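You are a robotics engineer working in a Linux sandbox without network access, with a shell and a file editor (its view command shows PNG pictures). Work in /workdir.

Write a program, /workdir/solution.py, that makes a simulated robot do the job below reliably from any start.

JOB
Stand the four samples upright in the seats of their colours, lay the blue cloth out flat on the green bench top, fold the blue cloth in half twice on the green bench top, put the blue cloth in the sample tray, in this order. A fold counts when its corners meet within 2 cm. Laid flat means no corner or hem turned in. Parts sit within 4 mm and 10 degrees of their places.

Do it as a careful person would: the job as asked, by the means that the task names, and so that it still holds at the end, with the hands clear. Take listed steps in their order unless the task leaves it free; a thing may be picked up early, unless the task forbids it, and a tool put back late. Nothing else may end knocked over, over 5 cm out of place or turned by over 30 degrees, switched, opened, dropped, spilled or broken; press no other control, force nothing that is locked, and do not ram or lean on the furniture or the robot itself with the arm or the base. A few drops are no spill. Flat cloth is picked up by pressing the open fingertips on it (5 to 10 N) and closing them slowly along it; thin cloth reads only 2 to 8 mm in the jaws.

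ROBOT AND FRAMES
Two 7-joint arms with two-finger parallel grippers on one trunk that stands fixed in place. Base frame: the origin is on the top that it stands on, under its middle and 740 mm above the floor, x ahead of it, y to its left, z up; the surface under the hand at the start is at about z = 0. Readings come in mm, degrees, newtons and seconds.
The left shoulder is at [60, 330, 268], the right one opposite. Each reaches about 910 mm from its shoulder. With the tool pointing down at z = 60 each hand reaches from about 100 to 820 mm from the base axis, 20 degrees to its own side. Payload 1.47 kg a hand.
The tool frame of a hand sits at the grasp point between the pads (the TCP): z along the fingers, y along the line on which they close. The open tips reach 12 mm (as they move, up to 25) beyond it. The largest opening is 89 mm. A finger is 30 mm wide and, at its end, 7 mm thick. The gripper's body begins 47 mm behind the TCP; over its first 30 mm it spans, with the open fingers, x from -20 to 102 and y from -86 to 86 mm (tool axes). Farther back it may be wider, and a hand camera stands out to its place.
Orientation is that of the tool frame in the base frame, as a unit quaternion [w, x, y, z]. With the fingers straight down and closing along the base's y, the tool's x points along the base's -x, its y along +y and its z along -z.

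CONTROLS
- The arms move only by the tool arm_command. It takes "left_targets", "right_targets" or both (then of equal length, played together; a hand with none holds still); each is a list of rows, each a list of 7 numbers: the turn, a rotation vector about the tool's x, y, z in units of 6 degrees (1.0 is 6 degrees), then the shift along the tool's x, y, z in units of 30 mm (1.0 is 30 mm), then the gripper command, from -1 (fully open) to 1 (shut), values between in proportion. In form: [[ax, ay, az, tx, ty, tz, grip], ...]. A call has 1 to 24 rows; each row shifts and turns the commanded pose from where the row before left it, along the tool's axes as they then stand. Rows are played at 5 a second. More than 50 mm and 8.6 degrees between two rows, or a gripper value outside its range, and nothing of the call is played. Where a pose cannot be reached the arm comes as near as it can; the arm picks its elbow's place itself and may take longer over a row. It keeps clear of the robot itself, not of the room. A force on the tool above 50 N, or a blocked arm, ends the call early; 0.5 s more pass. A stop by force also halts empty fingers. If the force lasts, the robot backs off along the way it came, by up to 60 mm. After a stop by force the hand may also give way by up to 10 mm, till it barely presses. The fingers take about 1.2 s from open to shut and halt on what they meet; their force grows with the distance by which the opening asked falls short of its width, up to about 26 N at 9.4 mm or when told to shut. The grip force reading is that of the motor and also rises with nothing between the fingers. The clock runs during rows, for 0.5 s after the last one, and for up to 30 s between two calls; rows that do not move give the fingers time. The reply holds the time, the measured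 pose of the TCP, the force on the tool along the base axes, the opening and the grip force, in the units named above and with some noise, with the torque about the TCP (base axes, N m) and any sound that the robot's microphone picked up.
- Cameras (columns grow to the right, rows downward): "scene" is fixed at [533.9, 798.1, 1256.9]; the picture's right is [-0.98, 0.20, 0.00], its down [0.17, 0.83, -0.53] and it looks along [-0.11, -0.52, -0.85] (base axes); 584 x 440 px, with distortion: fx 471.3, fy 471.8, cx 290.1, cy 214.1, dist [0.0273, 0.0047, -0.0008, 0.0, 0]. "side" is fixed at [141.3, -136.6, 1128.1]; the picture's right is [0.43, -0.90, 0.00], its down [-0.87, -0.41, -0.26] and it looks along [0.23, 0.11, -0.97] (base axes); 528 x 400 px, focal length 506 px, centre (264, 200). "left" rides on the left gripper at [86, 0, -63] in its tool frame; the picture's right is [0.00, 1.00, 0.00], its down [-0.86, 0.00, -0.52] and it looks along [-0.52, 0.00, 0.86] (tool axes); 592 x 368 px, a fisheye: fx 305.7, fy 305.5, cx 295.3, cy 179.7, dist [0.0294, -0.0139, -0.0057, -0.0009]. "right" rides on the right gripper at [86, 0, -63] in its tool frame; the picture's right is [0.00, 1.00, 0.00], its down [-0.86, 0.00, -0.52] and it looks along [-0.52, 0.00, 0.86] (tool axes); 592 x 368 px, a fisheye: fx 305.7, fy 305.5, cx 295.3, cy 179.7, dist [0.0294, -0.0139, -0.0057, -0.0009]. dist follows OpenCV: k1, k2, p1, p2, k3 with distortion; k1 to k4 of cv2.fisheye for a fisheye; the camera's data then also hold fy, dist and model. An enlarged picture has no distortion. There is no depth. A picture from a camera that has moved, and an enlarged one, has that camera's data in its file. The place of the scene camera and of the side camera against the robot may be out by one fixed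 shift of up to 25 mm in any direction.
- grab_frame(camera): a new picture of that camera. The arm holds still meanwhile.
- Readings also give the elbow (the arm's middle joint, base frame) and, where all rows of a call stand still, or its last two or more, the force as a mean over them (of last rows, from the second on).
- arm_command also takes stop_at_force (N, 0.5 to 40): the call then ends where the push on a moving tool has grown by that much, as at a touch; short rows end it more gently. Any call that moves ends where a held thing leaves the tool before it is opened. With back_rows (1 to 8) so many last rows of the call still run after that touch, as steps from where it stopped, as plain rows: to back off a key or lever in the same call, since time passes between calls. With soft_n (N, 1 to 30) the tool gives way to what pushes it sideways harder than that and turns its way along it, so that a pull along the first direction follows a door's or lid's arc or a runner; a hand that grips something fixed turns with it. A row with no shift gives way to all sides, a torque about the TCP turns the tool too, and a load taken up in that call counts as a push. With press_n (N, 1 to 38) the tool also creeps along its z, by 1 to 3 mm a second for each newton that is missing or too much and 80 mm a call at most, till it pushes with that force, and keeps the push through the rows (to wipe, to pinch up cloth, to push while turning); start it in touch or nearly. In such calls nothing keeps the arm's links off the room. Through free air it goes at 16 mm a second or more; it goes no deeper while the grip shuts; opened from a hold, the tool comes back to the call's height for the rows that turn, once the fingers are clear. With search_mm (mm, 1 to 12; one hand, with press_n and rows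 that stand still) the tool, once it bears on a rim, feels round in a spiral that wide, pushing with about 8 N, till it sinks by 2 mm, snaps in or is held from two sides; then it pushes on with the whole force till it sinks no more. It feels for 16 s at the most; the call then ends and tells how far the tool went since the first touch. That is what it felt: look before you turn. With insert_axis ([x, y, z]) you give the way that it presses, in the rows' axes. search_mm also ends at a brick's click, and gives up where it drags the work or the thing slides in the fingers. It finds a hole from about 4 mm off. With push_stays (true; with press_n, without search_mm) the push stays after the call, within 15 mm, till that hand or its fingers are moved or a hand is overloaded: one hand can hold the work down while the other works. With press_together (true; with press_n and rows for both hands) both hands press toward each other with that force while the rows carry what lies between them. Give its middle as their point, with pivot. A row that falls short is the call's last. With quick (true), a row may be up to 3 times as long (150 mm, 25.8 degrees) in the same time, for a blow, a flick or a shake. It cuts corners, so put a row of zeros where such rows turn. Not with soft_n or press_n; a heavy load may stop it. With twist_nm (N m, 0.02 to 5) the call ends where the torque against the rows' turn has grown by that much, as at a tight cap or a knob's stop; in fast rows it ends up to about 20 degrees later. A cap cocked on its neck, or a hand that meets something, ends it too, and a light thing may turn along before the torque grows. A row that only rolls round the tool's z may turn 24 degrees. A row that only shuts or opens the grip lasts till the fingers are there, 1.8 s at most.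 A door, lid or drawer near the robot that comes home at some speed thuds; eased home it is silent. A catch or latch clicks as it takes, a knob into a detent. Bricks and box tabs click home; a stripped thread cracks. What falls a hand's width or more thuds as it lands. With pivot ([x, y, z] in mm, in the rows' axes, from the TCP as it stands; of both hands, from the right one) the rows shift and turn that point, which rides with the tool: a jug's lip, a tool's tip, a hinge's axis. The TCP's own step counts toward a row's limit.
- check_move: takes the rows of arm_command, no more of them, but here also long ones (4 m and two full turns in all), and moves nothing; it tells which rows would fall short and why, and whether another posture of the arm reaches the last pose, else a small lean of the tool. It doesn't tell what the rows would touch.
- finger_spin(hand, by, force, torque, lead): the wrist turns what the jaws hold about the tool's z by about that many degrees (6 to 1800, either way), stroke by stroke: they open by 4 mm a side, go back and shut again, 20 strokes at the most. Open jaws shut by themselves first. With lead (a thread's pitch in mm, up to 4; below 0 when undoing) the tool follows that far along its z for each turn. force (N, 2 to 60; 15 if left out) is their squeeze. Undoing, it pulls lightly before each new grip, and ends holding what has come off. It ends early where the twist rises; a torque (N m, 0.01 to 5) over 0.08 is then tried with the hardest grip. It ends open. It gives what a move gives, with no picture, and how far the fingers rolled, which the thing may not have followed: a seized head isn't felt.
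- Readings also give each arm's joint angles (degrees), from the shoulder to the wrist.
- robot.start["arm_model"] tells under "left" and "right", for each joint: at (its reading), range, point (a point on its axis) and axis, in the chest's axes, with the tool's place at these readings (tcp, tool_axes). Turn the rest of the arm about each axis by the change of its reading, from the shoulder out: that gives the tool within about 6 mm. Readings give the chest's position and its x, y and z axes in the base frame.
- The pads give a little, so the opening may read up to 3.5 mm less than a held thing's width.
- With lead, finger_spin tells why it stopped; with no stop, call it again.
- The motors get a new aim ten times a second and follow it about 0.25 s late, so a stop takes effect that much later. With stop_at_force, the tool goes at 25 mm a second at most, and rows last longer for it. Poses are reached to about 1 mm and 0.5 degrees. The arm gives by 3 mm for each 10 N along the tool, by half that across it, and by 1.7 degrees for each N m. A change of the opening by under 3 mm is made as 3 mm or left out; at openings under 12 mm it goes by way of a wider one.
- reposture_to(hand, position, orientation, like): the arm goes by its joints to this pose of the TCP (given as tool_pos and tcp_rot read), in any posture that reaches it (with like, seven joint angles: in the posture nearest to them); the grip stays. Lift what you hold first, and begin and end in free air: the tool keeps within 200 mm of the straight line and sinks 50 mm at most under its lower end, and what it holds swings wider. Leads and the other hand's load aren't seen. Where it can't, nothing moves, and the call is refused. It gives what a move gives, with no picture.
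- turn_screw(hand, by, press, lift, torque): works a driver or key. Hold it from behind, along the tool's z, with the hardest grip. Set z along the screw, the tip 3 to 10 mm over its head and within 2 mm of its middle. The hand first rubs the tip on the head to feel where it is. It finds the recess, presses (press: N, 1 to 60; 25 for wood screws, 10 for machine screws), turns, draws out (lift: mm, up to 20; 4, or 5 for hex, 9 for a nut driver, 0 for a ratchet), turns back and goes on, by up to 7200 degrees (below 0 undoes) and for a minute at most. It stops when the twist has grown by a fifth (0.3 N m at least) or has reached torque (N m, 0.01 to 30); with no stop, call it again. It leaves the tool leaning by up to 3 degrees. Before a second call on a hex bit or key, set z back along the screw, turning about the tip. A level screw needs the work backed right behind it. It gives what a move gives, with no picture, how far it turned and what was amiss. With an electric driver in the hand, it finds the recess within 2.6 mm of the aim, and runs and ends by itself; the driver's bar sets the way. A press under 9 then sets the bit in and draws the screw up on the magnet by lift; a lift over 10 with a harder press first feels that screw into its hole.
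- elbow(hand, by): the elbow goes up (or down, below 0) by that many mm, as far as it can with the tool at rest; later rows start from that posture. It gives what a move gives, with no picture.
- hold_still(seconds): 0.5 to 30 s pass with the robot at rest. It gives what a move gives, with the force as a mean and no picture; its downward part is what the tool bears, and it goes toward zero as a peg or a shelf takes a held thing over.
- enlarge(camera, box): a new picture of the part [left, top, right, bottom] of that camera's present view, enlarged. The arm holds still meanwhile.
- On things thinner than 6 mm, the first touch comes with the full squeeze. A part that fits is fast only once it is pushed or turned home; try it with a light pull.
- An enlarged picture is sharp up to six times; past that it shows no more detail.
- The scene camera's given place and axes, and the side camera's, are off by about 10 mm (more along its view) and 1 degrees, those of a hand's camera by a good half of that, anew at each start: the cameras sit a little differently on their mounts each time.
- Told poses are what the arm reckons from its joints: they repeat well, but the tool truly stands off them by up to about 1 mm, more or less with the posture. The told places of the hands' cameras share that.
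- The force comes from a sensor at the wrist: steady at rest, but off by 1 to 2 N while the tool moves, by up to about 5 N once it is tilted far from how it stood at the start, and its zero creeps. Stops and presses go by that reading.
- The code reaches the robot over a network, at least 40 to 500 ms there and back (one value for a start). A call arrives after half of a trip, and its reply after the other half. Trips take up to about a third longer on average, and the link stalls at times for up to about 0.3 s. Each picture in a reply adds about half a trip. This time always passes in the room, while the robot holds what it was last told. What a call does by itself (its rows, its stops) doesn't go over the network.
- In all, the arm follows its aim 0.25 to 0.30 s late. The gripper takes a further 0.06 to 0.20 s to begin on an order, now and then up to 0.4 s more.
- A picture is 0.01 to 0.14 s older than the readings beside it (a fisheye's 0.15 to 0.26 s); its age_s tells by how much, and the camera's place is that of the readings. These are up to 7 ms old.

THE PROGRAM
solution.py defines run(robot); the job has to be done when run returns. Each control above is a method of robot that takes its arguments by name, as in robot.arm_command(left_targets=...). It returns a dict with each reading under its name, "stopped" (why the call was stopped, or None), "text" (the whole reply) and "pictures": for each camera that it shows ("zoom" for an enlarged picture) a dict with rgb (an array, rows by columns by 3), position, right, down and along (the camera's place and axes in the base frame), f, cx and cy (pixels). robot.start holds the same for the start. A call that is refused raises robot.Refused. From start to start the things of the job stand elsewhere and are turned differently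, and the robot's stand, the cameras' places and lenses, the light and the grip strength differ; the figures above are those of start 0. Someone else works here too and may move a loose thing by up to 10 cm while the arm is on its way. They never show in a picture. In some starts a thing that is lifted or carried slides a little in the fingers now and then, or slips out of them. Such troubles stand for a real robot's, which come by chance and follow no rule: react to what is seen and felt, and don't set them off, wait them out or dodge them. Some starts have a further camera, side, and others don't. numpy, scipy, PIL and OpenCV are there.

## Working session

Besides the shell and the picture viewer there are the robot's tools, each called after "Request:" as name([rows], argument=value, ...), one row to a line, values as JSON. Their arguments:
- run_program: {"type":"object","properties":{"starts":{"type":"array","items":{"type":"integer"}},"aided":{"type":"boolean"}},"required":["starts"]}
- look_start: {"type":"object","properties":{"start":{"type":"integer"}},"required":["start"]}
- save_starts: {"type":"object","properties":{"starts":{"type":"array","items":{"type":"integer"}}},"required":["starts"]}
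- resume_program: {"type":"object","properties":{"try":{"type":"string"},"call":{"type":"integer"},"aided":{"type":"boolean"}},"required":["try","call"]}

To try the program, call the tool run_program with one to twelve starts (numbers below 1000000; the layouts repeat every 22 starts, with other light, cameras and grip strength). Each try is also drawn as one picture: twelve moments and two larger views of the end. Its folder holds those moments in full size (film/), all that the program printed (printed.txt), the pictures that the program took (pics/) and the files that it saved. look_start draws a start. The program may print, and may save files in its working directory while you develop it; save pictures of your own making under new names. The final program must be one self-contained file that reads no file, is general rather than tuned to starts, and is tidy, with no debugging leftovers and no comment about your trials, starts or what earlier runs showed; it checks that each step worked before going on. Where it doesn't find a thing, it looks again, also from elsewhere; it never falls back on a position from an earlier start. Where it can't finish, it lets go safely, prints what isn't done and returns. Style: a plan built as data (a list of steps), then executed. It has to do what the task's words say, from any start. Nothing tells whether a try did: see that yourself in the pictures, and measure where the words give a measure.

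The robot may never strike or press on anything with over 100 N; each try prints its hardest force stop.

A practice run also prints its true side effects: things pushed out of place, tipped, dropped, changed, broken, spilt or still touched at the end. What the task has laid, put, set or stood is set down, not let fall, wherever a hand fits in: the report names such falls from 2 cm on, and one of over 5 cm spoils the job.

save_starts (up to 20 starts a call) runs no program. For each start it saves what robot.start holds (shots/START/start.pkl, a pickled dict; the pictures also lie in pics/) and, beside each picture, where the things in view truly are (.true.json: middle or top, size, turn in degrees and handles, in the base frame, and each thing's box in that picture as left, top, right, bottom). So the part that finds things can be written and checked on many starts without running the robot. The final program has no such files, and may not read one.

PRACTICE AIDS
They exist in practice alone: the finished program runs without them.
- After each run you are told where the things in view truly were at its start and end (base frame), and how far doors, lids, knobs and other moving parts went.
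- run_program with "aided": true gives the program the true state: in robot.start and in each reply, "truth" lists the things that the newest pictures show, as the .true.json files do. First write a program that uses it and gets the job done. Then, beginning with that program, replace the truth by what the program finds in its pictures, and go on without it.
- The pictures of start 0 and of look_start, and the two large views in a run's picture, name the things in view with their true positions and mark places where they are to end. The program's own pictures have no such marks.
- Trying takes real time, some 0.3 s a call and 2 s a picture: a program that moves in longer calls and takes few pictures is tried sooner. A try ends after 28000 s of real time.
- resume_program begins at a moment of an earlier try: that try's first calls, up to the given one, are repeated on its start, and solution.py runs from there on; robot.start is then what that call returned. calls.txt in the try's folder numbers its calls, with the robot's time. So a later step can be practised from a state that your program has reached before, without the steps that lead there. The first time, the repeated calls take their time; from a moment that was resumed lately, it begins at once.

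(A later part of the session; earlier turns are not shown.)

View /workdir/v/m.png

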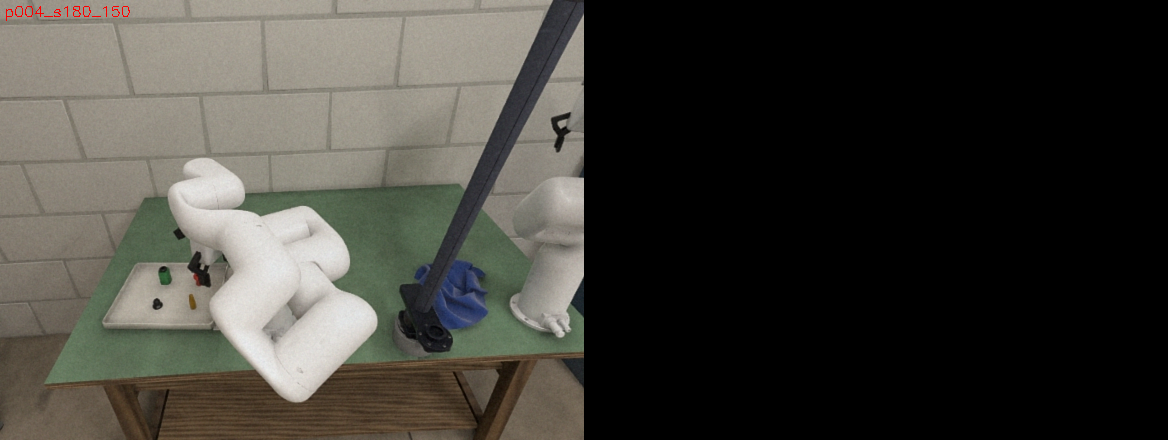

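```bash
cd /workdir && ls && ls dev && wc -l dev/*.py && cat dev/lib1.py
```

```text
dev
pics
runs
shots
solution.py
start0
v
e1.py
e10.py
e11.py
e12.py
e13.py
e14.py
e15.py
e16.py
e17.py
e18.py
e19.py
e2.py
e20.py
e21.py
e22.py
e23.py
e3.py
e4.py
e5.py
e6.py
e7.py
e8.py
e9.py
fv.sh
geo.py
kin.py
lg.sh
lib0.py
lib1.py
mont.py
ortho.py
t1.py
   25 dev/e1.py
    6 dev/e10.py
   13 dev/e11.py
    7 dev/e12.py
   14 dev/e13.py
    6 dev/e14.py
   11 dev/e15.py
    5 dev/e16.py
   11 dev/e17.py
   12 dev/e18.py
   14 dev/e19.py
   23 dev/e2.py
    4 dev/e20.py
   14 dev/e21.py
   16 dev/e22.py
   18 dev/e23.py
   27 dev/e3.py
   22 dev/e4.py
   21 dev/e5.py
   19 dev/e6.py
   14 dev/e7.py
   16 dev/e8.py
   28 dev/e9.py
   49 dev/geo.py
   26 dev/kin.py
   61 dev/lib0.py
  317 dev/lib1.py
   18 dev/mont.py
   22 dev/ortho.py
   18 dev/t1.py
  857 total
import numpy as np, cv2, pickle, time, os
from scipy.spatial.transform import Rotation as Rot

def print(*a):
    open('log.txt','a').write(' '.join(str(x) for x in a)+'\n')
DOWN=np.diag([-1.,1.,-1.])
SH={'left':np.array([60.,330.]),'right':np.array([60.,-330.])}
def q2R(q): return Rot.from_quat([q[1],q[2],q[3],q[0]]).as_matrix()
def Rz(a): return Rot.from_euler('z',a,degrees=True).as_matrix()
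def Ry(a): return Rot.from_euler('y',a,degrees=True).as_matrix()
def Rx(a): return Rot.from_euler('x',a,degrees=True).as_matrix()
def ori(yaw,pitch=0,roll=0): return Rz(yaw)@Ry(pitch)@Rx(roll)@DOWN
def wrap(a): return (a+180)%360-180
def ang(v): return np.degrees(np.arctan2(v[1],v[0]))
def unit(v): v=np.array(v,float); return v/np.linalg.norm(v)
def dirv(a): return np.array([np.cos(np.radians(a)),np.sin(np.radians(a))])
def P3(xy,z): return np.array([xy[0],xy[1],z],float)
def split(R):
    z=R[:,2]; ax=np.cross([0,0,-1.],z); s=np.linalg.norm(ax)
    lean=ax/s*np.arctan2(s,-z[2]) if s>1e-9 else np.zeros(3)
    M=Rot.from_rotvec(-lean).as_matrix()@R@DOWN
    return ang(M[:,0]),lean
def join(yaw,lean): return Rot.from_rotvec(lean).as_matrix()@Rz(yaw)@DOWN
def az(h,p,R=None):
    w=np.array(p[:2],float)
    if R is not None: w=w-250*R[:2,2]
    return ang(w-SH[h])
def relyaw(h,p,yaw): return (yaw-az(h,p))%360
def best_yaw(h,p,yaw,period=180):
    c=[yaw+k*period for k in range(int(360/period))]
    return min(c,key=lambda y:abs(relyaw(h,p,y)-180))
def opening2g(mm): return float(np.clip(1-2*mm/89.,-1,1))
class Cam:
    def __init__(s,pic):
        s.rgb=pic['rgb']; s.p=np.array(pic['position'],float); s.R=np.array([pic['right'],pic['down'],pic['along']],float).T
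        s.f=np.array([pic['f'],pic.get('fy',pic['f'])]); s.c=np.array([pic['cx'],pic['cy']]); s.model=pic.get('model'); s.d=np.array(pic.get('dist',[0]*5),float)
    def project(s,P):
        q=(np.asarray(P,float)-s.p)@s.R
        if s.model=='fisheye':
            r=np.hypot(q[...,0],q[...,1])+1e-9; t=np.arctan2(r,q[...,2]); t2=t*t
            m=q[...,:2]*(t*(1+t2*(s.d[0]+t2*(s.d[1]+t2*(s.d[2]+t2*s.d[3]))))/r)[...,None]
        else:
            m=q[...,:2]/np.maximum(q[...,2:],1e-3); r2=(m*m).sum(-1,keepdims=True)
            m=m*(1+s.d[0]*r2+s.d[1]*r2*r2)
        return m*s.f+s.c
    def ray(s,uv):
        m=(np.asarray(uv,float)-s.c)/s.f; r=np.linalg.norm(m,axis=-1,keepdims=True)+1e-12; t=r.copy()
        if s.model=='fisheye':
            for _ in range(8): t2=t*t; t=r/(1+t2*(s.d[0]+t2*(s.d[1]+t2*(s.d[2]+t2*s.d[3]))))
            v=np.concatenate([m/r*np.sin(t),np.cos(t)],-1)
        else:
            for _ in range(8): t=r/(1+s.d[0]*t*t+s.d[1]*t**4)
            v=np.concatenate([m/r*t,np.ones_like(t)],-1)
        v=v@s.R.T
        return v/np.linalg.norm(v,axis=-1,keepdims=True)
    def plane(s,uv,z=0):
        v=s.ray(uv); return s.p+v*((z-s.p[2])/v[...,2:])
    def box(s,c,half):
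        uv=s.project(np.array([[c[0]+a*half,c[1]+b*half,c[2]] for a,b in((1,0),(0,1),(-1,0),(0,-1))]))
        H,W=s.rgb.shape[:2]
        return [int(max(0,uv[:,0].min())),int(max(0,uv[:,1].min())),int(min(W,uv[:,0].max())),int(min(H,uv[:,1].max()))]
class Bot:
    def __init__(s,robot):
        s.r=robot; s.last=robot.start; s.grip={'left':-1.,'right':-1.}; s.n=0; s.t0=time.time()
        for h in s.grip:
            o=robot.start[h+'_opening']
            s.grip[h]=1. if robot.start[h+'_grasp_force']>8 or o<3 else opening2g(o)
    def pose(s,h): return np.array(s.last[h+'_tool_pos'],float), q2R(s.last[h+'_tcp_rot'])
    def call(s,name,**k):
        r=getattr(s.r,name)(**k); s.n+=1
        if 'left_tool_pos' in r: s.last=r
        return r
    def path(s,h,way):
        p,R=s.pose(h); yaw,lean=split(R); j7=s.last[h+'_joint angles'][6]
        guess=az(h,p,R)+(180+j7 if h=='left' else 180-j7)
        yaw=guess+wrap(yaw-guess)
        out=[np.r_[p,yaw,lean,s.grip[h]]]
        for w in way:
            v=out[-1].copy()
            if w[0] is not None: v[:3]=w[0]
            if len(w)>1 and w[1] is not None:
                y,v[4:7]=split(w[1]); a=az(h,v[:3],w[1]); v[3]=a+(y-a)%360
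            if len(w)>2: v[7]=w[2]
            out.append(v)
        return out
    def count(s,a,b,step,turn):
        return max(1,int(np.ceil(max(np.linalg.norm(b[:3]-a[:3])/step,(abs(b[3]-a[3])+np.degrees(np.linalg.norm(b[4:7]-a[4:7])))/turn)-1e-6)))
    def move(s,ways,step=45,turn=8.4,n=None,ramp=False,**k):
        paths={h:s.path(h,w) for h,w in ways.items()}; m=len(next(iter(paths.values())))
        rows={h:[] for h in ways}
        for i in range(m-1):
            c=n or max(s.count(P[i],P[i+1],step,turn) for P in paths.values())
            for h,P in paths.items():
                for j in range(c):
                    a=P[i]+(P[i+1]-P[i])*j/c; b=P[i]+(P[i+1]-P[i])*(j+1)/c
                    Ra=join(a[3],a[4:7]); Rb=join(b[3],b[4:7])
                    rows[h].append([*map(float,Rot.from_matrix(Ra.T@Rb).as_rotvec(degrees=True)/6),*map(float,Ra.T@(b[:3]-a[:3])/30),float(b[7] if ramp else P[i+1][7])])
        for h,P in paths.items(): s.grip[h]=P[-1][7]
        N=len(rows[h])
        for i in range(0,N,24):
            r=s.call('arm_command',**{h+'_targets':rows[h][i:i+24] for h in rows},**k)
            if r['stopped']:
                if 'stop_at_force' not in k: print('stopped',r['stopped'])
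                break
        else:
            for h,P in paths.items():
                e=np.linalg.norm(s.pose(h)[0]-P[-1][:3])
                if e>8 and 'press_n' not in k: print('  short by %.0f'%e,h,s.last[h+'_joint angles'])
        return r
    def go(s,h,*way,**k): return s.move({h:list(way)},**k)
    def snap(s,cam,tag,box=None):
        r=s.call('grab_frame',camera=cam) if box is None else s.call('enlarge',camera=cam,box=box)
        pic=r['pictures'][cam if box is None else 'zoom']
        pickle.dump({'pic':pic,'state':{k:v for k,v in s.last.items() if k!='pictures'},'truth':r.get('truth')},open(f'{tag}.pkl','wb'))
        cv2.imwrite(f'p{s.n:03d}_{tag}.png',pic['rgb'][:,:,::-1])
        return Cam(pic)
    def truth(s,name='blue cloth',key='centre'):
        for t in s.last.get('truth',[]):
            if t['name']==name and key in t: return t
    def st(s,tag,*hs):
        r=s.last; c=s.truth()
        print('#%d'%s.n,tag,'t',r['t'],'real %.0f'%(time.time()-s.t0),*[(np.round(r[h+'_tool_pos']).astype(int).tolist(),r[h+'_wrist_force'],r[h+'_opening']) for h in hs], c and (np.array(c['own_corners']).astype(int).tolist(),c['lies_open'],c['top_z']))
    def corners(s): return np.array(s.truth()['own_corners'])
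    def view(s,h,c,tag,height=560,half=260,yaw=None):
        a=az(h,c); yaw=a+180 if yaw is None else yaw
        R=ori(yaw,18); cam=P3(c,height)
        s.go(h,(cam-R@[86,0,-63],R,-1))
        f=s.snap(h,tag+'_f')
        z=s.snap(h,tag,f.box(P3(c,0),half))
        return f,z
def tip(o): return 12+13*np.sqrt(max(0,1-(o/89.)**2))
def pinch(b,spots,width=40,force=7):
    g=opening2g(width)
    b.move({h:[(P3(p,90),R,g),(P3(p,tip(width)+8),R,g)] for h,(p,R) in spots.items()})
    b.move({h:[(None,None,g)] for h in spots},n=4,press_n=force); b.st('pressed',*spots)
    b.move({h:[(None,None,1)] for h in spots},n=8,ramp=True,press_n=force); b.st('pinched',*spots)

def blue(rgb):
    f=cv2.GaussianBlur(rgb.astype(np.float32),(0,0),0.8)
    return (f[...,2]-f[...,1])/(f.sum(-1)+30)
def outline(cam,z=2):
    m=(blue(cam.rgb)>0.02).astype(np.uint8)
    m=cv2.morphologyEx(m,cv2.MORPH_OPEN,np.ones((2,2),np.uint8))
    cs,_=cv2.findContours(m,cv2.RETR_EXTERNAL,cv2.CHAIN_APPROX_NONE)
    c=max(cs,key=cv2.contourArea)[:,0].astype(float)
    return cam.plane(c,z)[:,:2]
PARK={'left':([300,480,330],ori(210)),'right':([300,-480,330],ori(150))}
def inward(O,p,r=40):
    X,Y=np.meshgrid(np.arange(-r,r+1,4),np.arange(-r,r+1,4)); G=np.c_[X.ravel(),Y.ravel()]; G=G[np.hypot(*G.T)<=r]
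    ins=np.array([cv2.pointPolygonTest(O.astype(np.float32),tuple(map(float,p+g)),False)>0 for g in G])
    return unit(G[ins].mean(0)), ins.mean()*360
def pinch2(b,spots,width=34,force=6,drift=0.5):
    """spots: hand -> (centre at the start, inward direction, R)"""
    g=opening2g(width)
    b.move({h:[(P3(p,90),R,g),(P3(p,tip(width)+3),R,g)] for h,(p,d,R) in spots.items()})
    b.move({h:[(None,None,g)] for h in spots},n=2,press_n=force); b.st('pressed',*spots)
    b.move({h:[(b.pose(h)[0]+P3(d*drift*(width-2)/2,0),None,1)] for h,(p,d,R) in spots.items()},n=6,ramp=True,press_n=force); b.st('pinched',*spots)
def hang_lay(b,h,L=420,release=True):
    p,_=b.pose(h)
    b.go(h,(P3(p,200),None),([390,100,440],None)); b.st('up',h)
    b.go(h,([390,60,330],None),([390,100-L*0.95,32],None),step=30); b.st('laid',h)
    if release:
        b.go(h,(None,None,0),(b.pose(h)[0]+[0,-20,10],None),(b.pose(h)[0]+[0,-20,100],None),step=25)
def stretch_lay(b,yc=-30,yaws=(135,225)):
    pl,pr=b.pose('left')[0],b.pose('right')[0]; D=np.linalg.norm(pl-pr); a0=ang(pl-pr); m=(pl+pr)/2
    b.move({'left':[(P3(pl,150),None)],'right':[(P3(pr,150),None)]})
    W={'left':[],'right':[]}; D2=min(D,250)
    Rl,Rr=b.pose('left')[1],b.pose('right')[1]
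    for t in (0.5,1):
        c=m[:2]+(np.array([330,yc])-m[:2])*t; u=dirv(a0+(90-a0)*t)*(D+(D2-D)*t)/2
        W['left'].append((P3(c+u,150+210*t),ori(yaws[0]) if t==1 else None)); W['right'].append((P3(c-u,150+210*t),ori(yaws[1]) if t==1 else None))
    b.move(W); b.st('lifted','left','right')
    r=b.move({'left':[([330,yc+215,360],None)],'right':[([330,yc-215,360],None)]},step=4.5,stop_at_force=3); 
    b.st('stretched','left','right'); 
    pl,pr=b.pose('left')[0],b.pose('right')[0]; D=np.linalg.norm(pl-pr); print('D',D,r['stopped'])
    b.snap('scene','hang',Cam(b.r.start['pictures']['scene']).box([330,yc,220],330) if 'pictures' in b.r.start and 'scene' in b.r.start['pictures'] else None)
    e=D/2-4
    b.move({h:[([190,yc+s*e,350],None),([240,yc+s*e,290],None),([500,yc+s*e,50],None),([540,yc+s*e,29],None)] for h,s in(('left',1),('right',-1))},step=30); b.st('laid2','left','right')
    b.move({h:[(None,None,opening2g(30))] for h in ('left','right')}); b.st('opened','left','right')
    b.move({h:[(b.pose(h)[0]+[15,s*15,0],None),(b.pose(h)[0]+[15,s*15,100],None)] for h,s in(('left',1),('right',-1))},step=25)
    return D

def view2(b,h,c,tag,half=260):
    R=ori(az(h,c)+180,18); cam=P3(c,690)
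    o='left' if h=='right' else 'right'
    b.move({h:[(cam-R@[86,0,-63],R,-1)],o:[PARK[o]]})
    f=Cam(dict(rgb=np.zeros((368,592,3)),position=cam,right=R[:,1],down=R@[-.856,0,-.517],along=R@[-.517,0,.856],f=305.7,cx=295.3,cy=179.7,model='fisheye'))
    z=b.snap(h,tag,[180,0,410,230]); b.st(tag)
    return z
def both(f): return {h:f(h) for h in('left','right')}
def pick_yaw(h,pts,yaws):
    best=max((0,180),key=lambda o:min(180-abs(relyaw(h,pts[0],yaws[0]+o)+(y-yaws[0])-(az(h,p)-az(h,pts[0]))-180) for p,y in zip(pts,yaws)))
    return best
def pinch3(b,spots,width=42,force=6,n=8):
    g=opening2g(width)
    b.move({h:[(P3(p,90),R,g),(P3(p,tip(width)+3),R,g)] for h,(p,R) in spots.items()})
    b.move({h:[(None,None,g)] for h in spots},n=2,press_n=force)
    b.move({h:[(None,None,1)] for h in spots},n=n,ramp=True,press_n=force); b.st('pinched',*spots)

def pinch4(b,spots,width=44,force=6,n=6,fast=False):
    """spots: hand -> (point of the inner pad's face, inward direction, R)"""
    g=opening2g(width)
    b.move({h:[(P3(p-d*width/2,90),R,g),(P3(p-d*width/2,tip(width)+3),R,g)] for h,(p,d,R) in spots.items()})
    b.move({h:[(None,None,g)] for h in spots},n=2,press_n=force)
    b.move({h:[(b.pose(h)[0]+P3(d*(width-2)/2,0),None,1)] for h,(p,d,R) in spots.items()},n=n,ramp=True,press_n=force); b.move({h:[(None,None,1)] for h in spots}); b.st("pinched",*spots)
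S={'left':1,'right':-1}

def pinch5(b,spots,width=36,tries=3):
    todo=dict(spots)
    for k in range(tries):
        pinch4(b,{h:(p+d*6*k,d,R) for h,(p,d,R) in todo.items()},width=width+6*k)
        todo={h:v for h,v in todo.items() if b.last[h+'_opening']<1.2}
        if not todo: return True
        b.move({h:[(b.pose(h)[0]+[0,0,30],None)] for h in todo})
    return False
def fold(b,c,t,n,apex=0.75,zl=32,width=36,depth=32,land=28):
    """c,t: hand->corner, target; n inward"""
    e=unit(c['left']-c['right'])
    p=both(lambda h:c[h]-S[h]*11*e+depth*n)
    R=both(lambda h:ori(ang(n)+90*S[h]))
    pinch5(b,both(lambda h:(p[h],n,R[h])),width=width)
    e2=unit(t['left']-t['right']); m=(t['left']+t['right'])/2; n2=np.array([e2[1],-e2[0]]); n2*=np.sign(n2@n)
    half=np.linalg.norm(p['left']-p['right'])/2+2
    q=both(lambda h:m+S[h]*half*e2-land*n2)
    L=np.linalg.norm(q['left']-p['left'])/2
    W=both(lambda h:[(P3(p[h]+(q[h]-p[h])*f,26+z),None) for f,z in((0.3,L*0.6*min(1,apex*1.25)),(0.5,L*apex),(0.7,L*0.6*min(1,apex*1.25)),(0.93,25),(1,zl-26))])
    b.move(W,step=25); b.st('laid','left','right')
    b.snap('left','fa')
    b.move(both(lambda h:[(b.pose(h)[0]+P3(12*n2,0),None,opening2g(30))]),n=4,ramp=True); b.st('opened','left','right')
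    b.move(both(lambda h:[(b.pose(h)[0]+P3(35*n2,0),None),(b.pose(h)[0]+P3(35*n2,150),None)]),step=20); b.st('wiped')
def drag(b,h,p,d,force=3,yaw=None,step=6):
    R=ori(best_yaw(h,p,ang(d)+90 if yaw is None else yaw))
    b.go(h,(P3(p,90),R,1),(P3(p,31),R))
    b.go(h,(None,None),n=2,press_n=force); b.st('pressed',h)
    b.go(h,(b.pose(h)[0]+P3(d,0),None),step=step,press_n=force); b.st('dragged',h)
    b.go(h,(b.pose(h)[0]+[0,0,90],None)); b.st('up',h)
def lean_ori(yaw,n,deg):
    """fingers lean so that the finger on the +n side is higher"""
    return Rot.from_rotvec(np.radians(deg)*np.array([n[1],-n[0],0])).as_matrix()@ori(yaw)
def sweep(b,spots,width=64,lean=2.5,force=4):
    """spots: hand->(pin point, outward dir, yaw)"""
    b.move({h:[(P3(p,70),lean_ori(y,n,lean),1),(P3(p,34),None)] for h,(p,n,y) in spots.items()})
    b.move({h:[(None,None,1)] for h in spots},n=3,press_n=force); b.st('pinned',*spots)
    W={}
    for h,(p,n,y) in spots.items():
        q=b.pose(h)[0]
        W[h]=[(q+P3(n*o/2,tip(o)-25+o/2*np.radians(lean)),None,opening2g(o)) for o in np.linspace(0,width,9)[1:]]
    b.move(W,n=1,press_n=force); b.st('swept',*spots)
    b.move({h:[(b.pose(h)[0]+[0,0,90],ori(y))] for h,(p,n,y) in spots.items()}); b.st('up',*spots)
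def fold2(b,c,t,n,zl=32,width=36,depth=32,land=26,side=16,yaws=None,extra=0):
    e=unit(c['left']-c['right'])
    p=both(lambda h:c[h]-S[h]*side*e+depth*n)
    Y=yaws or both(lambda h:ang(n)+90*S[h])
    pinch5(b,both(lambda h:(p[h],n,ori(Y[h]))),width=width)
    e2=unit(t['left']-t['right']); m=(t['left']+t['right'])/2; n2=np.array([e2[1],-e2[0]]); n2*=np.sign(n2@n)
    half=np.linalg.norm(p['left']-p['right'])/2+extra
    q=both(lambda h:m+S[h]*half*e2-land*n2)
    L=np.linalg.norm(q['left']-p['left'])/2
    for seg in (((0.1,0.25),(0.3,0.7),(0.5,0.97)),((0.62,0.94),(0.74,0.84),(0.85,0.66)),((0.94,0.40),(0.985,0.18)),((1,(zl-26)/L),)):
        b.move(both(lambda h:[(P3(p[h]+(q[h]-p[h])*f,26+z*L),None) for f,z in seg]),step=20); b.st('f%.2f'%seg[-1][0],'left','right')
    b.snap('left','fa'); b.snap('right','fb')
    b.move(both(lambda h:[(b.pose(h)[0]+P3(6*n2,0),None,opening2g(24))]),n=3,ramp=True)
    b.move(both(lambda h:[(b.pose(h)[0]+[0,0,45],None)])); b.st('opened','left','right')
    b.snap('left','fc'); b.snap('right','fd')
    sweep(b,both(lambda h:(q[h]-28*n2+S[h]*4*e2,n2,Y[h])))
    b.snap('left','fe'); b.snap('right','ff')
def probe(b,ways):
    paths={h:b.path(h,w) for h,w in ways.items()}; rows={h:[] for h in ways}
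    for h,P in paths.items():
        for a,c in zip(P,P[1:]):
            Ra=join(a[3],a[4:7]); Rb=join(c[3],c[4:7])
            rows[h].append([*map(float,Rot.from_matrix(Ra.T@Rb).as_rotvec(degrees=True)/6),*map(float,Ra.T@(c[:3]-a[:3])/30),-1.])
    try: return b.r.check_move(**{h+'_targets':rows[h] for h in rows})['text']
    except b.r.Refused as e: return 'refused '+str(e)
def pinch6(b,spots,width=44,force=6,n=6,lean=(3,3)):
    """spots: hand -> (point of the inner pad's face, inward direction, yaw)"""
    g=opening2g(width)
    def at(p,d,y,o,l,z):
        R=lean_ori(y,d,l); return P3(p-d*o/2,z)-R[:,2]*tip(o),R
    b.move({h:[(*at(p,d,y,width,lean[0],60),g),(*at(p,d,y,width,lean[0],6),g)] for h,(p,d,y) in spots.items()})
    b.move({h:[(None,None,g)] for h in spots},n=3,press_n=force)
    W={}
    for h,(p,d,y) in spots.items():
        q=b.pose(h)[0]; W[h]=[]
        for f in np.linspace(0,1,n+1)[1:]:
            o=width*(1-f); l=lean[0]+(lean[1]-lean[0])*f*f; a,R=at(p,d,y,max(o,2),l,0)
            W[h].append((P3(a,q[2]),R,opening2g(o)))
    b.move(W,n=1,press_n=force); b.move({h:[(None,None,1)] for h in spots}); b.st("pinched",*spots)
def fold3(b,c,t,n,Y,zl=32,gap=8,depth=48,land=44,side=14,lean=(3,6),force=8,do_sweep=True):
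    e=unit(c['left']-c['right'])
    p=both(lambda h:c[h]-S[h]*side*e+depth*n)
    pinch6(b,both(lambda h:(p[h],n,Y[h])),width=depth+gap,lean=lean,force=force)
    e2=unit(t['left']-t['right']); m=(t['left']+t['right'])/2; n2=np.array([e2[1],-e2[0]]); n2*=np.sign(n2@n)
    half=np.linalg.norm(p['left']-p['right'])/2
    q=both(lambda h:m+S[h]*half*e2-land*n2)
    L=np.linalg.norm(q['left']-p['left'])/2
    for seg in (((0.1,0.25),(0.3,0.7),(0.5,0.97)),((0.62,0.94),(0.74,0.84),(0.85,0.66),(0.94,0.40),(0.985,0.18)),((1,(zl-26)/L),)):
        b.move(both(lambda h:[(P3(p[h]+(q[h]-p[h])*f,26+z*L),ori(Y[h])) for f,z in seg]),step=20); b.st('f%.2f'%seg[-1][0],'left','right')
    b.snap('left','fa'); b.snap('right','fb')
    b.move(both(lambda h:[(b.pose(h)[0]+P3(18*n2,0),None,opening2g(40))]),n=4,ramp=True); b.st('opened','left','right')
    b.move(both(lambda h:[(b.pose(h)[0]+P3(15*n2,50),None)])); b.st('lifted','left','right')
    b.snap('left','fc'); b.snap('right','fd')
    if do_sweep: sweep(b,both(lambda h:(q[h]-15*n2+S[h]*2*e2,n2,Y[h])),width=70)
    b.snap('left','fe'); b.snap('right','ff')
def carry(b,p,n,Y,depth,length,lean=(5,8),gap=8,shift=(-60,60)):
    h='left'
    pinch6(b,{h:(p+depth*n,n,Y)},width=depth+gap,lean=lean,force=9)
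    b.snap('left','ff',[235,165,355,285]); q=p+depth*n; H=length-depth
    b.go(h,(P3(q+n*H*0.3,26+H*0.6),ori(Y)),(P3(q+n*H*0.8,26+H+40),None),step=20); b.st('hang',h)
    b.snap('left','fb',[235,165,355,285]); b.snap('left','fa')
    q=q+np.array(shift)
    b.go(h,(P3(q+n*(H+10),26+H+30),None),(P3(q+n*H*0.8,26+H*0.85),None),(P3(q+n*H*0.25,26+H*0.35),None),(P3(q,34),None),step=15); b.st('laid',h)
    b.snap('side','fd',[100,60,330,290]); b.snap('left','fc')
    b.go(h,(b.pose(h)[0]-P3(n*(depth+4)/2,0),None,opening2g(depth+6)),n=6,ramp=True); b.st('opened',h)
    b.go(h,(b.pose(h)[0]+[0,0,80],None)); b.st('up',h)
    b.snap('left','fe')
    view2(b,'right',[390,-10],'v2')
```

```bash
cd /workdir && cat dev/e23.py && cat dev/geo.py && cat dev/kin.py && cat dev/mont.py dev/ortho.py dev/lg.sh dev/fv.sh
```

```text
def run(robot):
    b=Bot(robot); h='left'
    def look(tag,cam,yaw,pitch,box=None):
        R=ori(yaw,pitch); b.go(h,(cam-R@[86,0,-63],R,-1),(None,None),(None,None)); b.st(tag,h)
        print('   err',(b.pose(h)[0]-(cam-R@[86,0,-63])).round(1),b.last['left_joint angles'])
        f=Cam(dict(rgb=np.zeros((368,592,3)),position=cam,right=R[:,1],down=R@[-.856,0,-.517],along=R@[-.517,0,.856],f=305.7,cx=295.3,cy=179.7,model='fisheye'))
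        return b.snap(h,tag,box and f.box(*box))
    p=b.pose('left')[0]; q=b.pose('right')[0]
    b.move({'left':[(P3(p,380),None)],'right':[PARK['right']]})
    look('survey',P3(SH[h]+390*dirv(45),690),225,18)
    t=b.truth('sample tray','centre'); c=np.array(t['centre'][:2]); a=az(h,c); ya=t['yaw']
    cc=SH[h]+dirv(a)*max(300,np.linalg.norm(c-SH[h]))
    look('top',P3(cc,520),a+180,22,(P3(c,10),230))
    c=c-20*dirv(ya+90)
    look('l',P3(cc,300),a+95,22,(P3(c,10),160))
    look('r',P3(cc,300),a+265,22,(P3(c,10),160))
    look('o',P3(cc+130*dirv(a),260),a+180,0,(P3(c,10),160))
    look('cloth',P3([330,-40],690),az(h,[330,-40])+180,18)
import sys,glob; sys.path.insert(0,'dev')
from lib1 import *
import builtins; print=builtins.print
from scipy.optimize import least_squares
R0='runs/029_start0/'
def masks(rgb):
    f=cv2.GaussianBlur(rgb.astype(np.float32),(0,0),1)
    s=f.min(-1); w=np.median(f[s>np.percentile(s,80)],0); n=f/w+0.02
    r,g,b=n[...,0],n[...,1],n[...,2]
    return dict(red=r/g>1.6,brass=(b/r<0.68)&(g/r>0.62)&(g/r<1.0),green=g/r>1.75,black=(n.max(-1)<0.36)&(n.max(-1)/n.min(-1)<1.5)),w
c=np.array([352.,393]); ex=dirv(-18); ey=dirv(72); s=c-165*ey
items={'pocket':('green',s-85*ex),'peg':('red',s-28*ex),'ring':('brass',s+28*ex),'pin':('black',s+85*ex),'handle':('green',[409,406]),'runner':('red',[374,317]),'ferrule':('brass',[287,341]),'cap':('black',[322,429])}
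obs=[]
for tag,names in [('a0',list(items)),('b0',['pocket','peg','ring','pin','runner','ferrule'])]+[(t+str(k+o),[n]) for t,o,L in(('b',1,list(items)[:4]),('d',0,list(items)[:4]),('c',0,list(items)[4:])) for k,n in enumerate(L)]:
    d=pickle.load(open(R0+tag+'.pkl','rb')); cam=Cam(d['pic']); M,w=masks(cam.rgb)
    tp=np.array(d['state']['left_tool_pos']); tR=q2R(d['state']['left_tcp_rot'])
    for n in names:
        m=M[items[n][0]]
        if n=='handle': m=m|M['black']
        m=cv2.morphologyEx(m.astype(np.uint8),cv2.MORPH_OPEN,np.ones((3,3)))
        cs,_=cv2.findContours(m,cv2.RETR_EXTERNAL,cv2.CHAIN_APPROX_NONE)
        uv=cam.project(P3(items[n][1],15)); cs=[x for x in cs if cv2.contourArea(x)>40]
        k=min(cs,key=lambda x:np.linalg.norm(x[:,0].mean(0)-uv)); H=cv2.convexHull(k)[:,0]
        if H.min()<2 or H.max()>589: continue
        obs.append((tag,n,cam.p,tR,cam.ray(H.astype(float))@tR))
print(len(obs))
A=np.radians(np.arange(0,360,5)); U=np.c_[np.cos(A),np.sin(A)]; D=U[::3]
def ring(r,z,p=2): 
    k=(abs(U[:,0])**p+abs(U[:,1])**p)**(-1/p); return np.c_[U*k[:,None]*r,np.full(len(U),z)]
def rsq(a,rc,z): return np.c_[np.sign(U)*(a-rc)+U*rc,np.full(len(U),z)]
P=dict(zs=4,pa=19,ph=24,pr=4.5,pz=26,rr=12,rz=22,nr=3.3,nz=20,hc=7,hz=50,hr=11,r0=9,r1=13,rz1=33,f0=8,f1=3.5,fz=25,f2=7,c1=7,c2=8,cz=22,c3=5)
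def shapes(p):
    return {'pocket':np.r_[rsq(p['pa'],0,4),rsq(p['pa'],0,p['ph'])],'peg':np.r_[ring(p['pr'],4),ring(p['pr'],p['pz'])],'ring':np.r_[ring(p['rr'],4),ring(p['rr'],p['rz'])],'pin':np.r_[ring(p['nr'],4),ring(p['nr'],p['nz'])],
    'handle':np.r_[rsq(14,p['hc'],5),rsq(14,p['hc'],p['hz']),ring(p['hr'],56)],'runner':np.r_[ring(p['r0'],4),ring(p['r1'],p['rz1']),ring(p['r1'],36)],
    'ferrule':np.r_[ring(p['f0'],4),ring(p['f2'],25),ring(p['f1'],50)],'cap':np.r_[ring(13,4),ring(13,p['c1']),ring(p['c2'],22),ring(p['c3'],27)]}
names=list(items)
def res(x,show=False):
    dR=Rot.from_rotvec(x[:3],degrees=True).as_matrix(); pos=x[6:22].reshape(8,2); p=dict(zip(P,x[22:])); Sh=shapes(p); out=[]
    for tag,n,cp,tR,rays in obs:
        o=cp+tR@x[3:6]; v=rays@(tR@dR).T; a=o[:2]+v[:,:2]*((20-o[2])/v[:,2:])
        q=Sh[n]@Rz(-18).T+P3(pos[names.index(n)],0)-o; m=o[:2]+q[:,:2]*((20-o[2])/q[:,2:])
        e=(a@D.T).max(0)-(m@D.T).max(0); out.append(e*(0.5 if tag in('a0','b0') else 1))
        if show: print(tag,n,'mean %.2f std %.2f'%(e.mean(),e.std()))
    return np.concatenate(out+[0.02*(x[22:]-list(P.values()))])
x0=np.r_[np.zeros(6),np.concatenate([items[n][1] for n in names]),list(P.values())]
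r=least_squares(res,x0,loss='soft_l1',f_scale=0.3); res(r.x,True)
print('cam',r.x[:6].round(2)); pos=r.x[6:22].reshape(8,2)
for n,q in zip(names,pos): print(n,q.round(1),np.round([(q-c)@ex,(q-c)@ey],1))
print({k:round(float(v),1) for k,v in zip(P,r.x[22:])})
import sys; sys.path.insert(0,'dev')
from lib1 import *
import builtins; print=builtins.print
from scipy.optimize import least_squares
M=pickle.load(open('shots/0/start.pkl','rb'))['arm_model']['left']
AT=np.array(M['at']); PT=np.array(M['point'])+[0,0,268]; AX=np.array(M['axis']); RG=np.array(M['range'])
def fk(q):
    R=np.eye(3); t=np.zeros(3); pts=[]
    for k in range(7):
        pts.append(R@PT[k]+t)
        Rk=Rot.from_rotvec(AX[k]/np.linalg.norm(AX[k])*np.radians(q[k]-AT[k])).as_matrix()
        t=R@(PT[k]-Rk@PT[k])+t; R=R@Rk
    return R@(np.array(M['tcp'])+[0,0,268])+t, R@np.array(M['tool_axes']).T, np.array(pts)
def ik(p,R,q0,w=0.01):
    def f(q):
        a,B,_=fk(q); return np.r_[a-p,3*Rot.from_matrix(B@R.T).as_rotvec(degrees=True),w*(q-q0)]
    r=least_squares(f,np.clip(q0,RG[:,0]+3,RG[:,1]-3),bounds=(RG[:,0]+2,RG[:,1]-2)); return r.x,np.linalg.norm(r.fun[:6])
if __name__=='__main__':
    print(fk([-23.5,-91.6,-39.3,178.6,-39.4,92.7,35.5]))
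    rng=np.random.default_rng(0); out=[]
    for k in range(60):
        q,e=ik(P3(SH['left']+125*dirv(60),40),ori(240),rng.uniform(RG[:,0],RG[:,1]))
        if e<1:
            P=fk(q)[2]-[60,330,0]; P=P@Rz(-60).T
            out.append((q.round().astype(int).tolist(),P[3].round().tolist(),P[5].round().tolist()))
    for o in sorted(out,key=lambda o:-o[1][2]): print(*o)
import sys,cv2,numpy as np,os
def mont(files,out,cols=3,w=592,labels=None):
    ims=[]
    for k,f in enumerate(files):
        im=cv2.imread(f) if isinstance(f,str) else f
        im=cv2.resize(im,(w,int(im.shape[0]*w/im.shape[1])),interpolation=cv2.INTER_AREA if w<im.shape[1] else cv2.INTER_CUBIC)
        lab=labels[k] if labels else (os.path.basename(f)[:-4] if isinstance(f,str) else str(k))
        cv2.putText(im,lab,(4,16),0,0.5,(0,0,255),1)
        ims.append(im)
    rows=[]
    for i in range(0,len(ims),cols):
        r=ims[i:i+cols]; h=max(x.shape[0] for x in r)
        r=[np.pad(x,((0,h-x.shape[0]),(0,0),(0,0))) for x in r]
        r+= [np.zeros((h,w,3),np.uint8)]*(cols-len(r))
        rows.append(np.hstack(r))
    cv2.imwrite(out,np.vstack(rows))
if __name__=='__main__':
    mont(sys.argv[4:],sys.argv[1],int(sys.argv[2]),int(sys.argv[3]))
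import sys; sys.path.insert(0,'dev')
from lib1 import *
import builtins; print=builtins.print
from mont import mont
def ortho(c,x0,x1,y0,y1,res,z=0):
    X,Y=np.meshgrid(np.arange(x1,x0,-res),np.arange(y1,y0,-res),indexing='ij')
    uv=c.project(np.stack([X,Y,X*0+z],-1)).astype(np.float32)
    return cv2.remap(c.rgb,uv[...,0],uv[...,1],cv2.INTER_CUBIC)
def show(f,B=(120,680,-330,230),res=1.0,gain=1.5,grid=True):
    d=pickle.load(open(f,'rb')); c=Cam(d['pic'])
    o=np.clip(ortho(c,*B,res)[:,:,::-1]*gain,0,255).astype(np.uint8).copy()
    px=lambda p:(int((B[3]-p[1])/res),int((B[1]-p[0])/res))
    if grid:
      for x in range(0,800,100):
        for y in range(-500,500,100): cv2.drawMarker(o,px((x,y)),(255,255,255),0,6)
    for t in d['truth'] or []:
        if t['name']=='blue cloth':
            for k,p in enumerate(t['own_corners']): cv2.circle(o,px(p),4,(0,0,255),1); cv2.putText(o,str(k),px((p[0]+5,p[1]-5)),0,0.5,(0,255,255),1)
    return o
if __name__=='__main__':
    fs=sys.argv[3:]
    mont([show(f) for f in fs],'v/m.png',int(sys.argv[1]),int(sys.argv[2]),[f[5:-4] for f in fs])
R=${1:-$(ls -d runs/* | tail -1)}; echo $R; sed -E 's/ real [0-9]*//; s/, /,/g; s/np.float64//g; s/\[-?[0-9]+\.[0-9],-?[0-9]+\.[0-9],-?[0-9]+\.[0-9]\],//g' $R/log.txt
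sh dev/lg.sh; R=$(ls -d runs/* | tail -1); python dev/ortho.py 1 560 $R/v2.pkl; python dev/mont.py v/m.png 4 360 $R/p*_fa.png $R/p*_fc.png $R/p*_fe.png v/m.png $R/p*_fb.png $R/p*_fd.png $R/p*_ff.png; tail -1 $R/calls.txt
```

```bash
cd /workdir && ls runs | tail -15 && ls runs/031_start1 && python dev/mont.py v/m.png 3 560 $(for s in 1 3 4 6 7 9 11 16 20; do ls runs/031_start$s/p*_survey.png; done) && cat shots/0/pics/*scene.true.json | head -c 4000
```

```text
026_start0
027_start0
028_start0
029_start0
030_start7
031_start1
031_start11
031_start16
031_start20
031_start3
031_start30
031_start4
031_start6
031_start7
031_start9
calls.txt
film
film.png
log.txt
p004_survey.png
pics
printed.txt
solution.py
survey.pkl
{"time_s": 0.0, "things": [{"name": "green handle", "centre": [409.0, 406.0, 30.0], "size": [28.0, 28.0, 52.0], "yaw": -18.0, "tilt": 0, "foot_top_z": [4.0, 56.0], "box": [305, 314, 316, 329]}, {"name": "red runner", "centre": [374.0, 317.0, 20.0], "size": [26.0, 26.0, 32.0], "yaw": -18.0, "tilt": 0, "foot_top_z": [4.0, 36.0], "box": [311, 283, 320, 295]}, {"name": "brass ferrule", "centre": [287.0, 341.0, 27.0], "size": [16.0, 16.0, 46.0], "yaw": -18.0, "tilt": 0, "foot_top_z": [4.0, 50.0], "box": [345, 286, 351, 296]}, {"name": "black end cap", "centre": [322.0, 429.0, 16.0], "size": [26.0, 26.0, 23.0], "yaw": -18.0, "tilt": 0, "foot_top_z": [4.0, 27.0], "box": [339, 321, 348, 331]}, {"name": "blue cloth", "centre": [226.0, -231.0, 23.0], "corners": [[128.0, -118.0, 2.0], [126.0, -229.0, 28.0], [262.0, -337.0, 14.0], [291.0, -158.0, 5.0]], "top_z": 68.0, "own_corners": [[221.0, -230.0, 1.0], [271.0, -331.0, 24.0], [280.0, -272.0, 63.0], [128.0, -118.0, 2.0]], "lies_open": 0.22, "box": [300, 114, 358, 159]}, {"name": "green bench top", "top": [345.0, 95.0, 0.0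], "size": [1240.0, 790.0], "yaw": -90.0}, {"name": "sample tray", "top": [352.0, 393.0, 4.0], "size": [226.0, 266.0], "yaw": -18.0}, {"name": "sample tray", "centre": [343.0, 365.0, 14.0], "size": [232.0, 332.0, 27.0], "yaw": -18.0, "tilt": 0, "foot_top_z": [0.0, 27.0], "box": [282, 250, 375, 371]}]}
```

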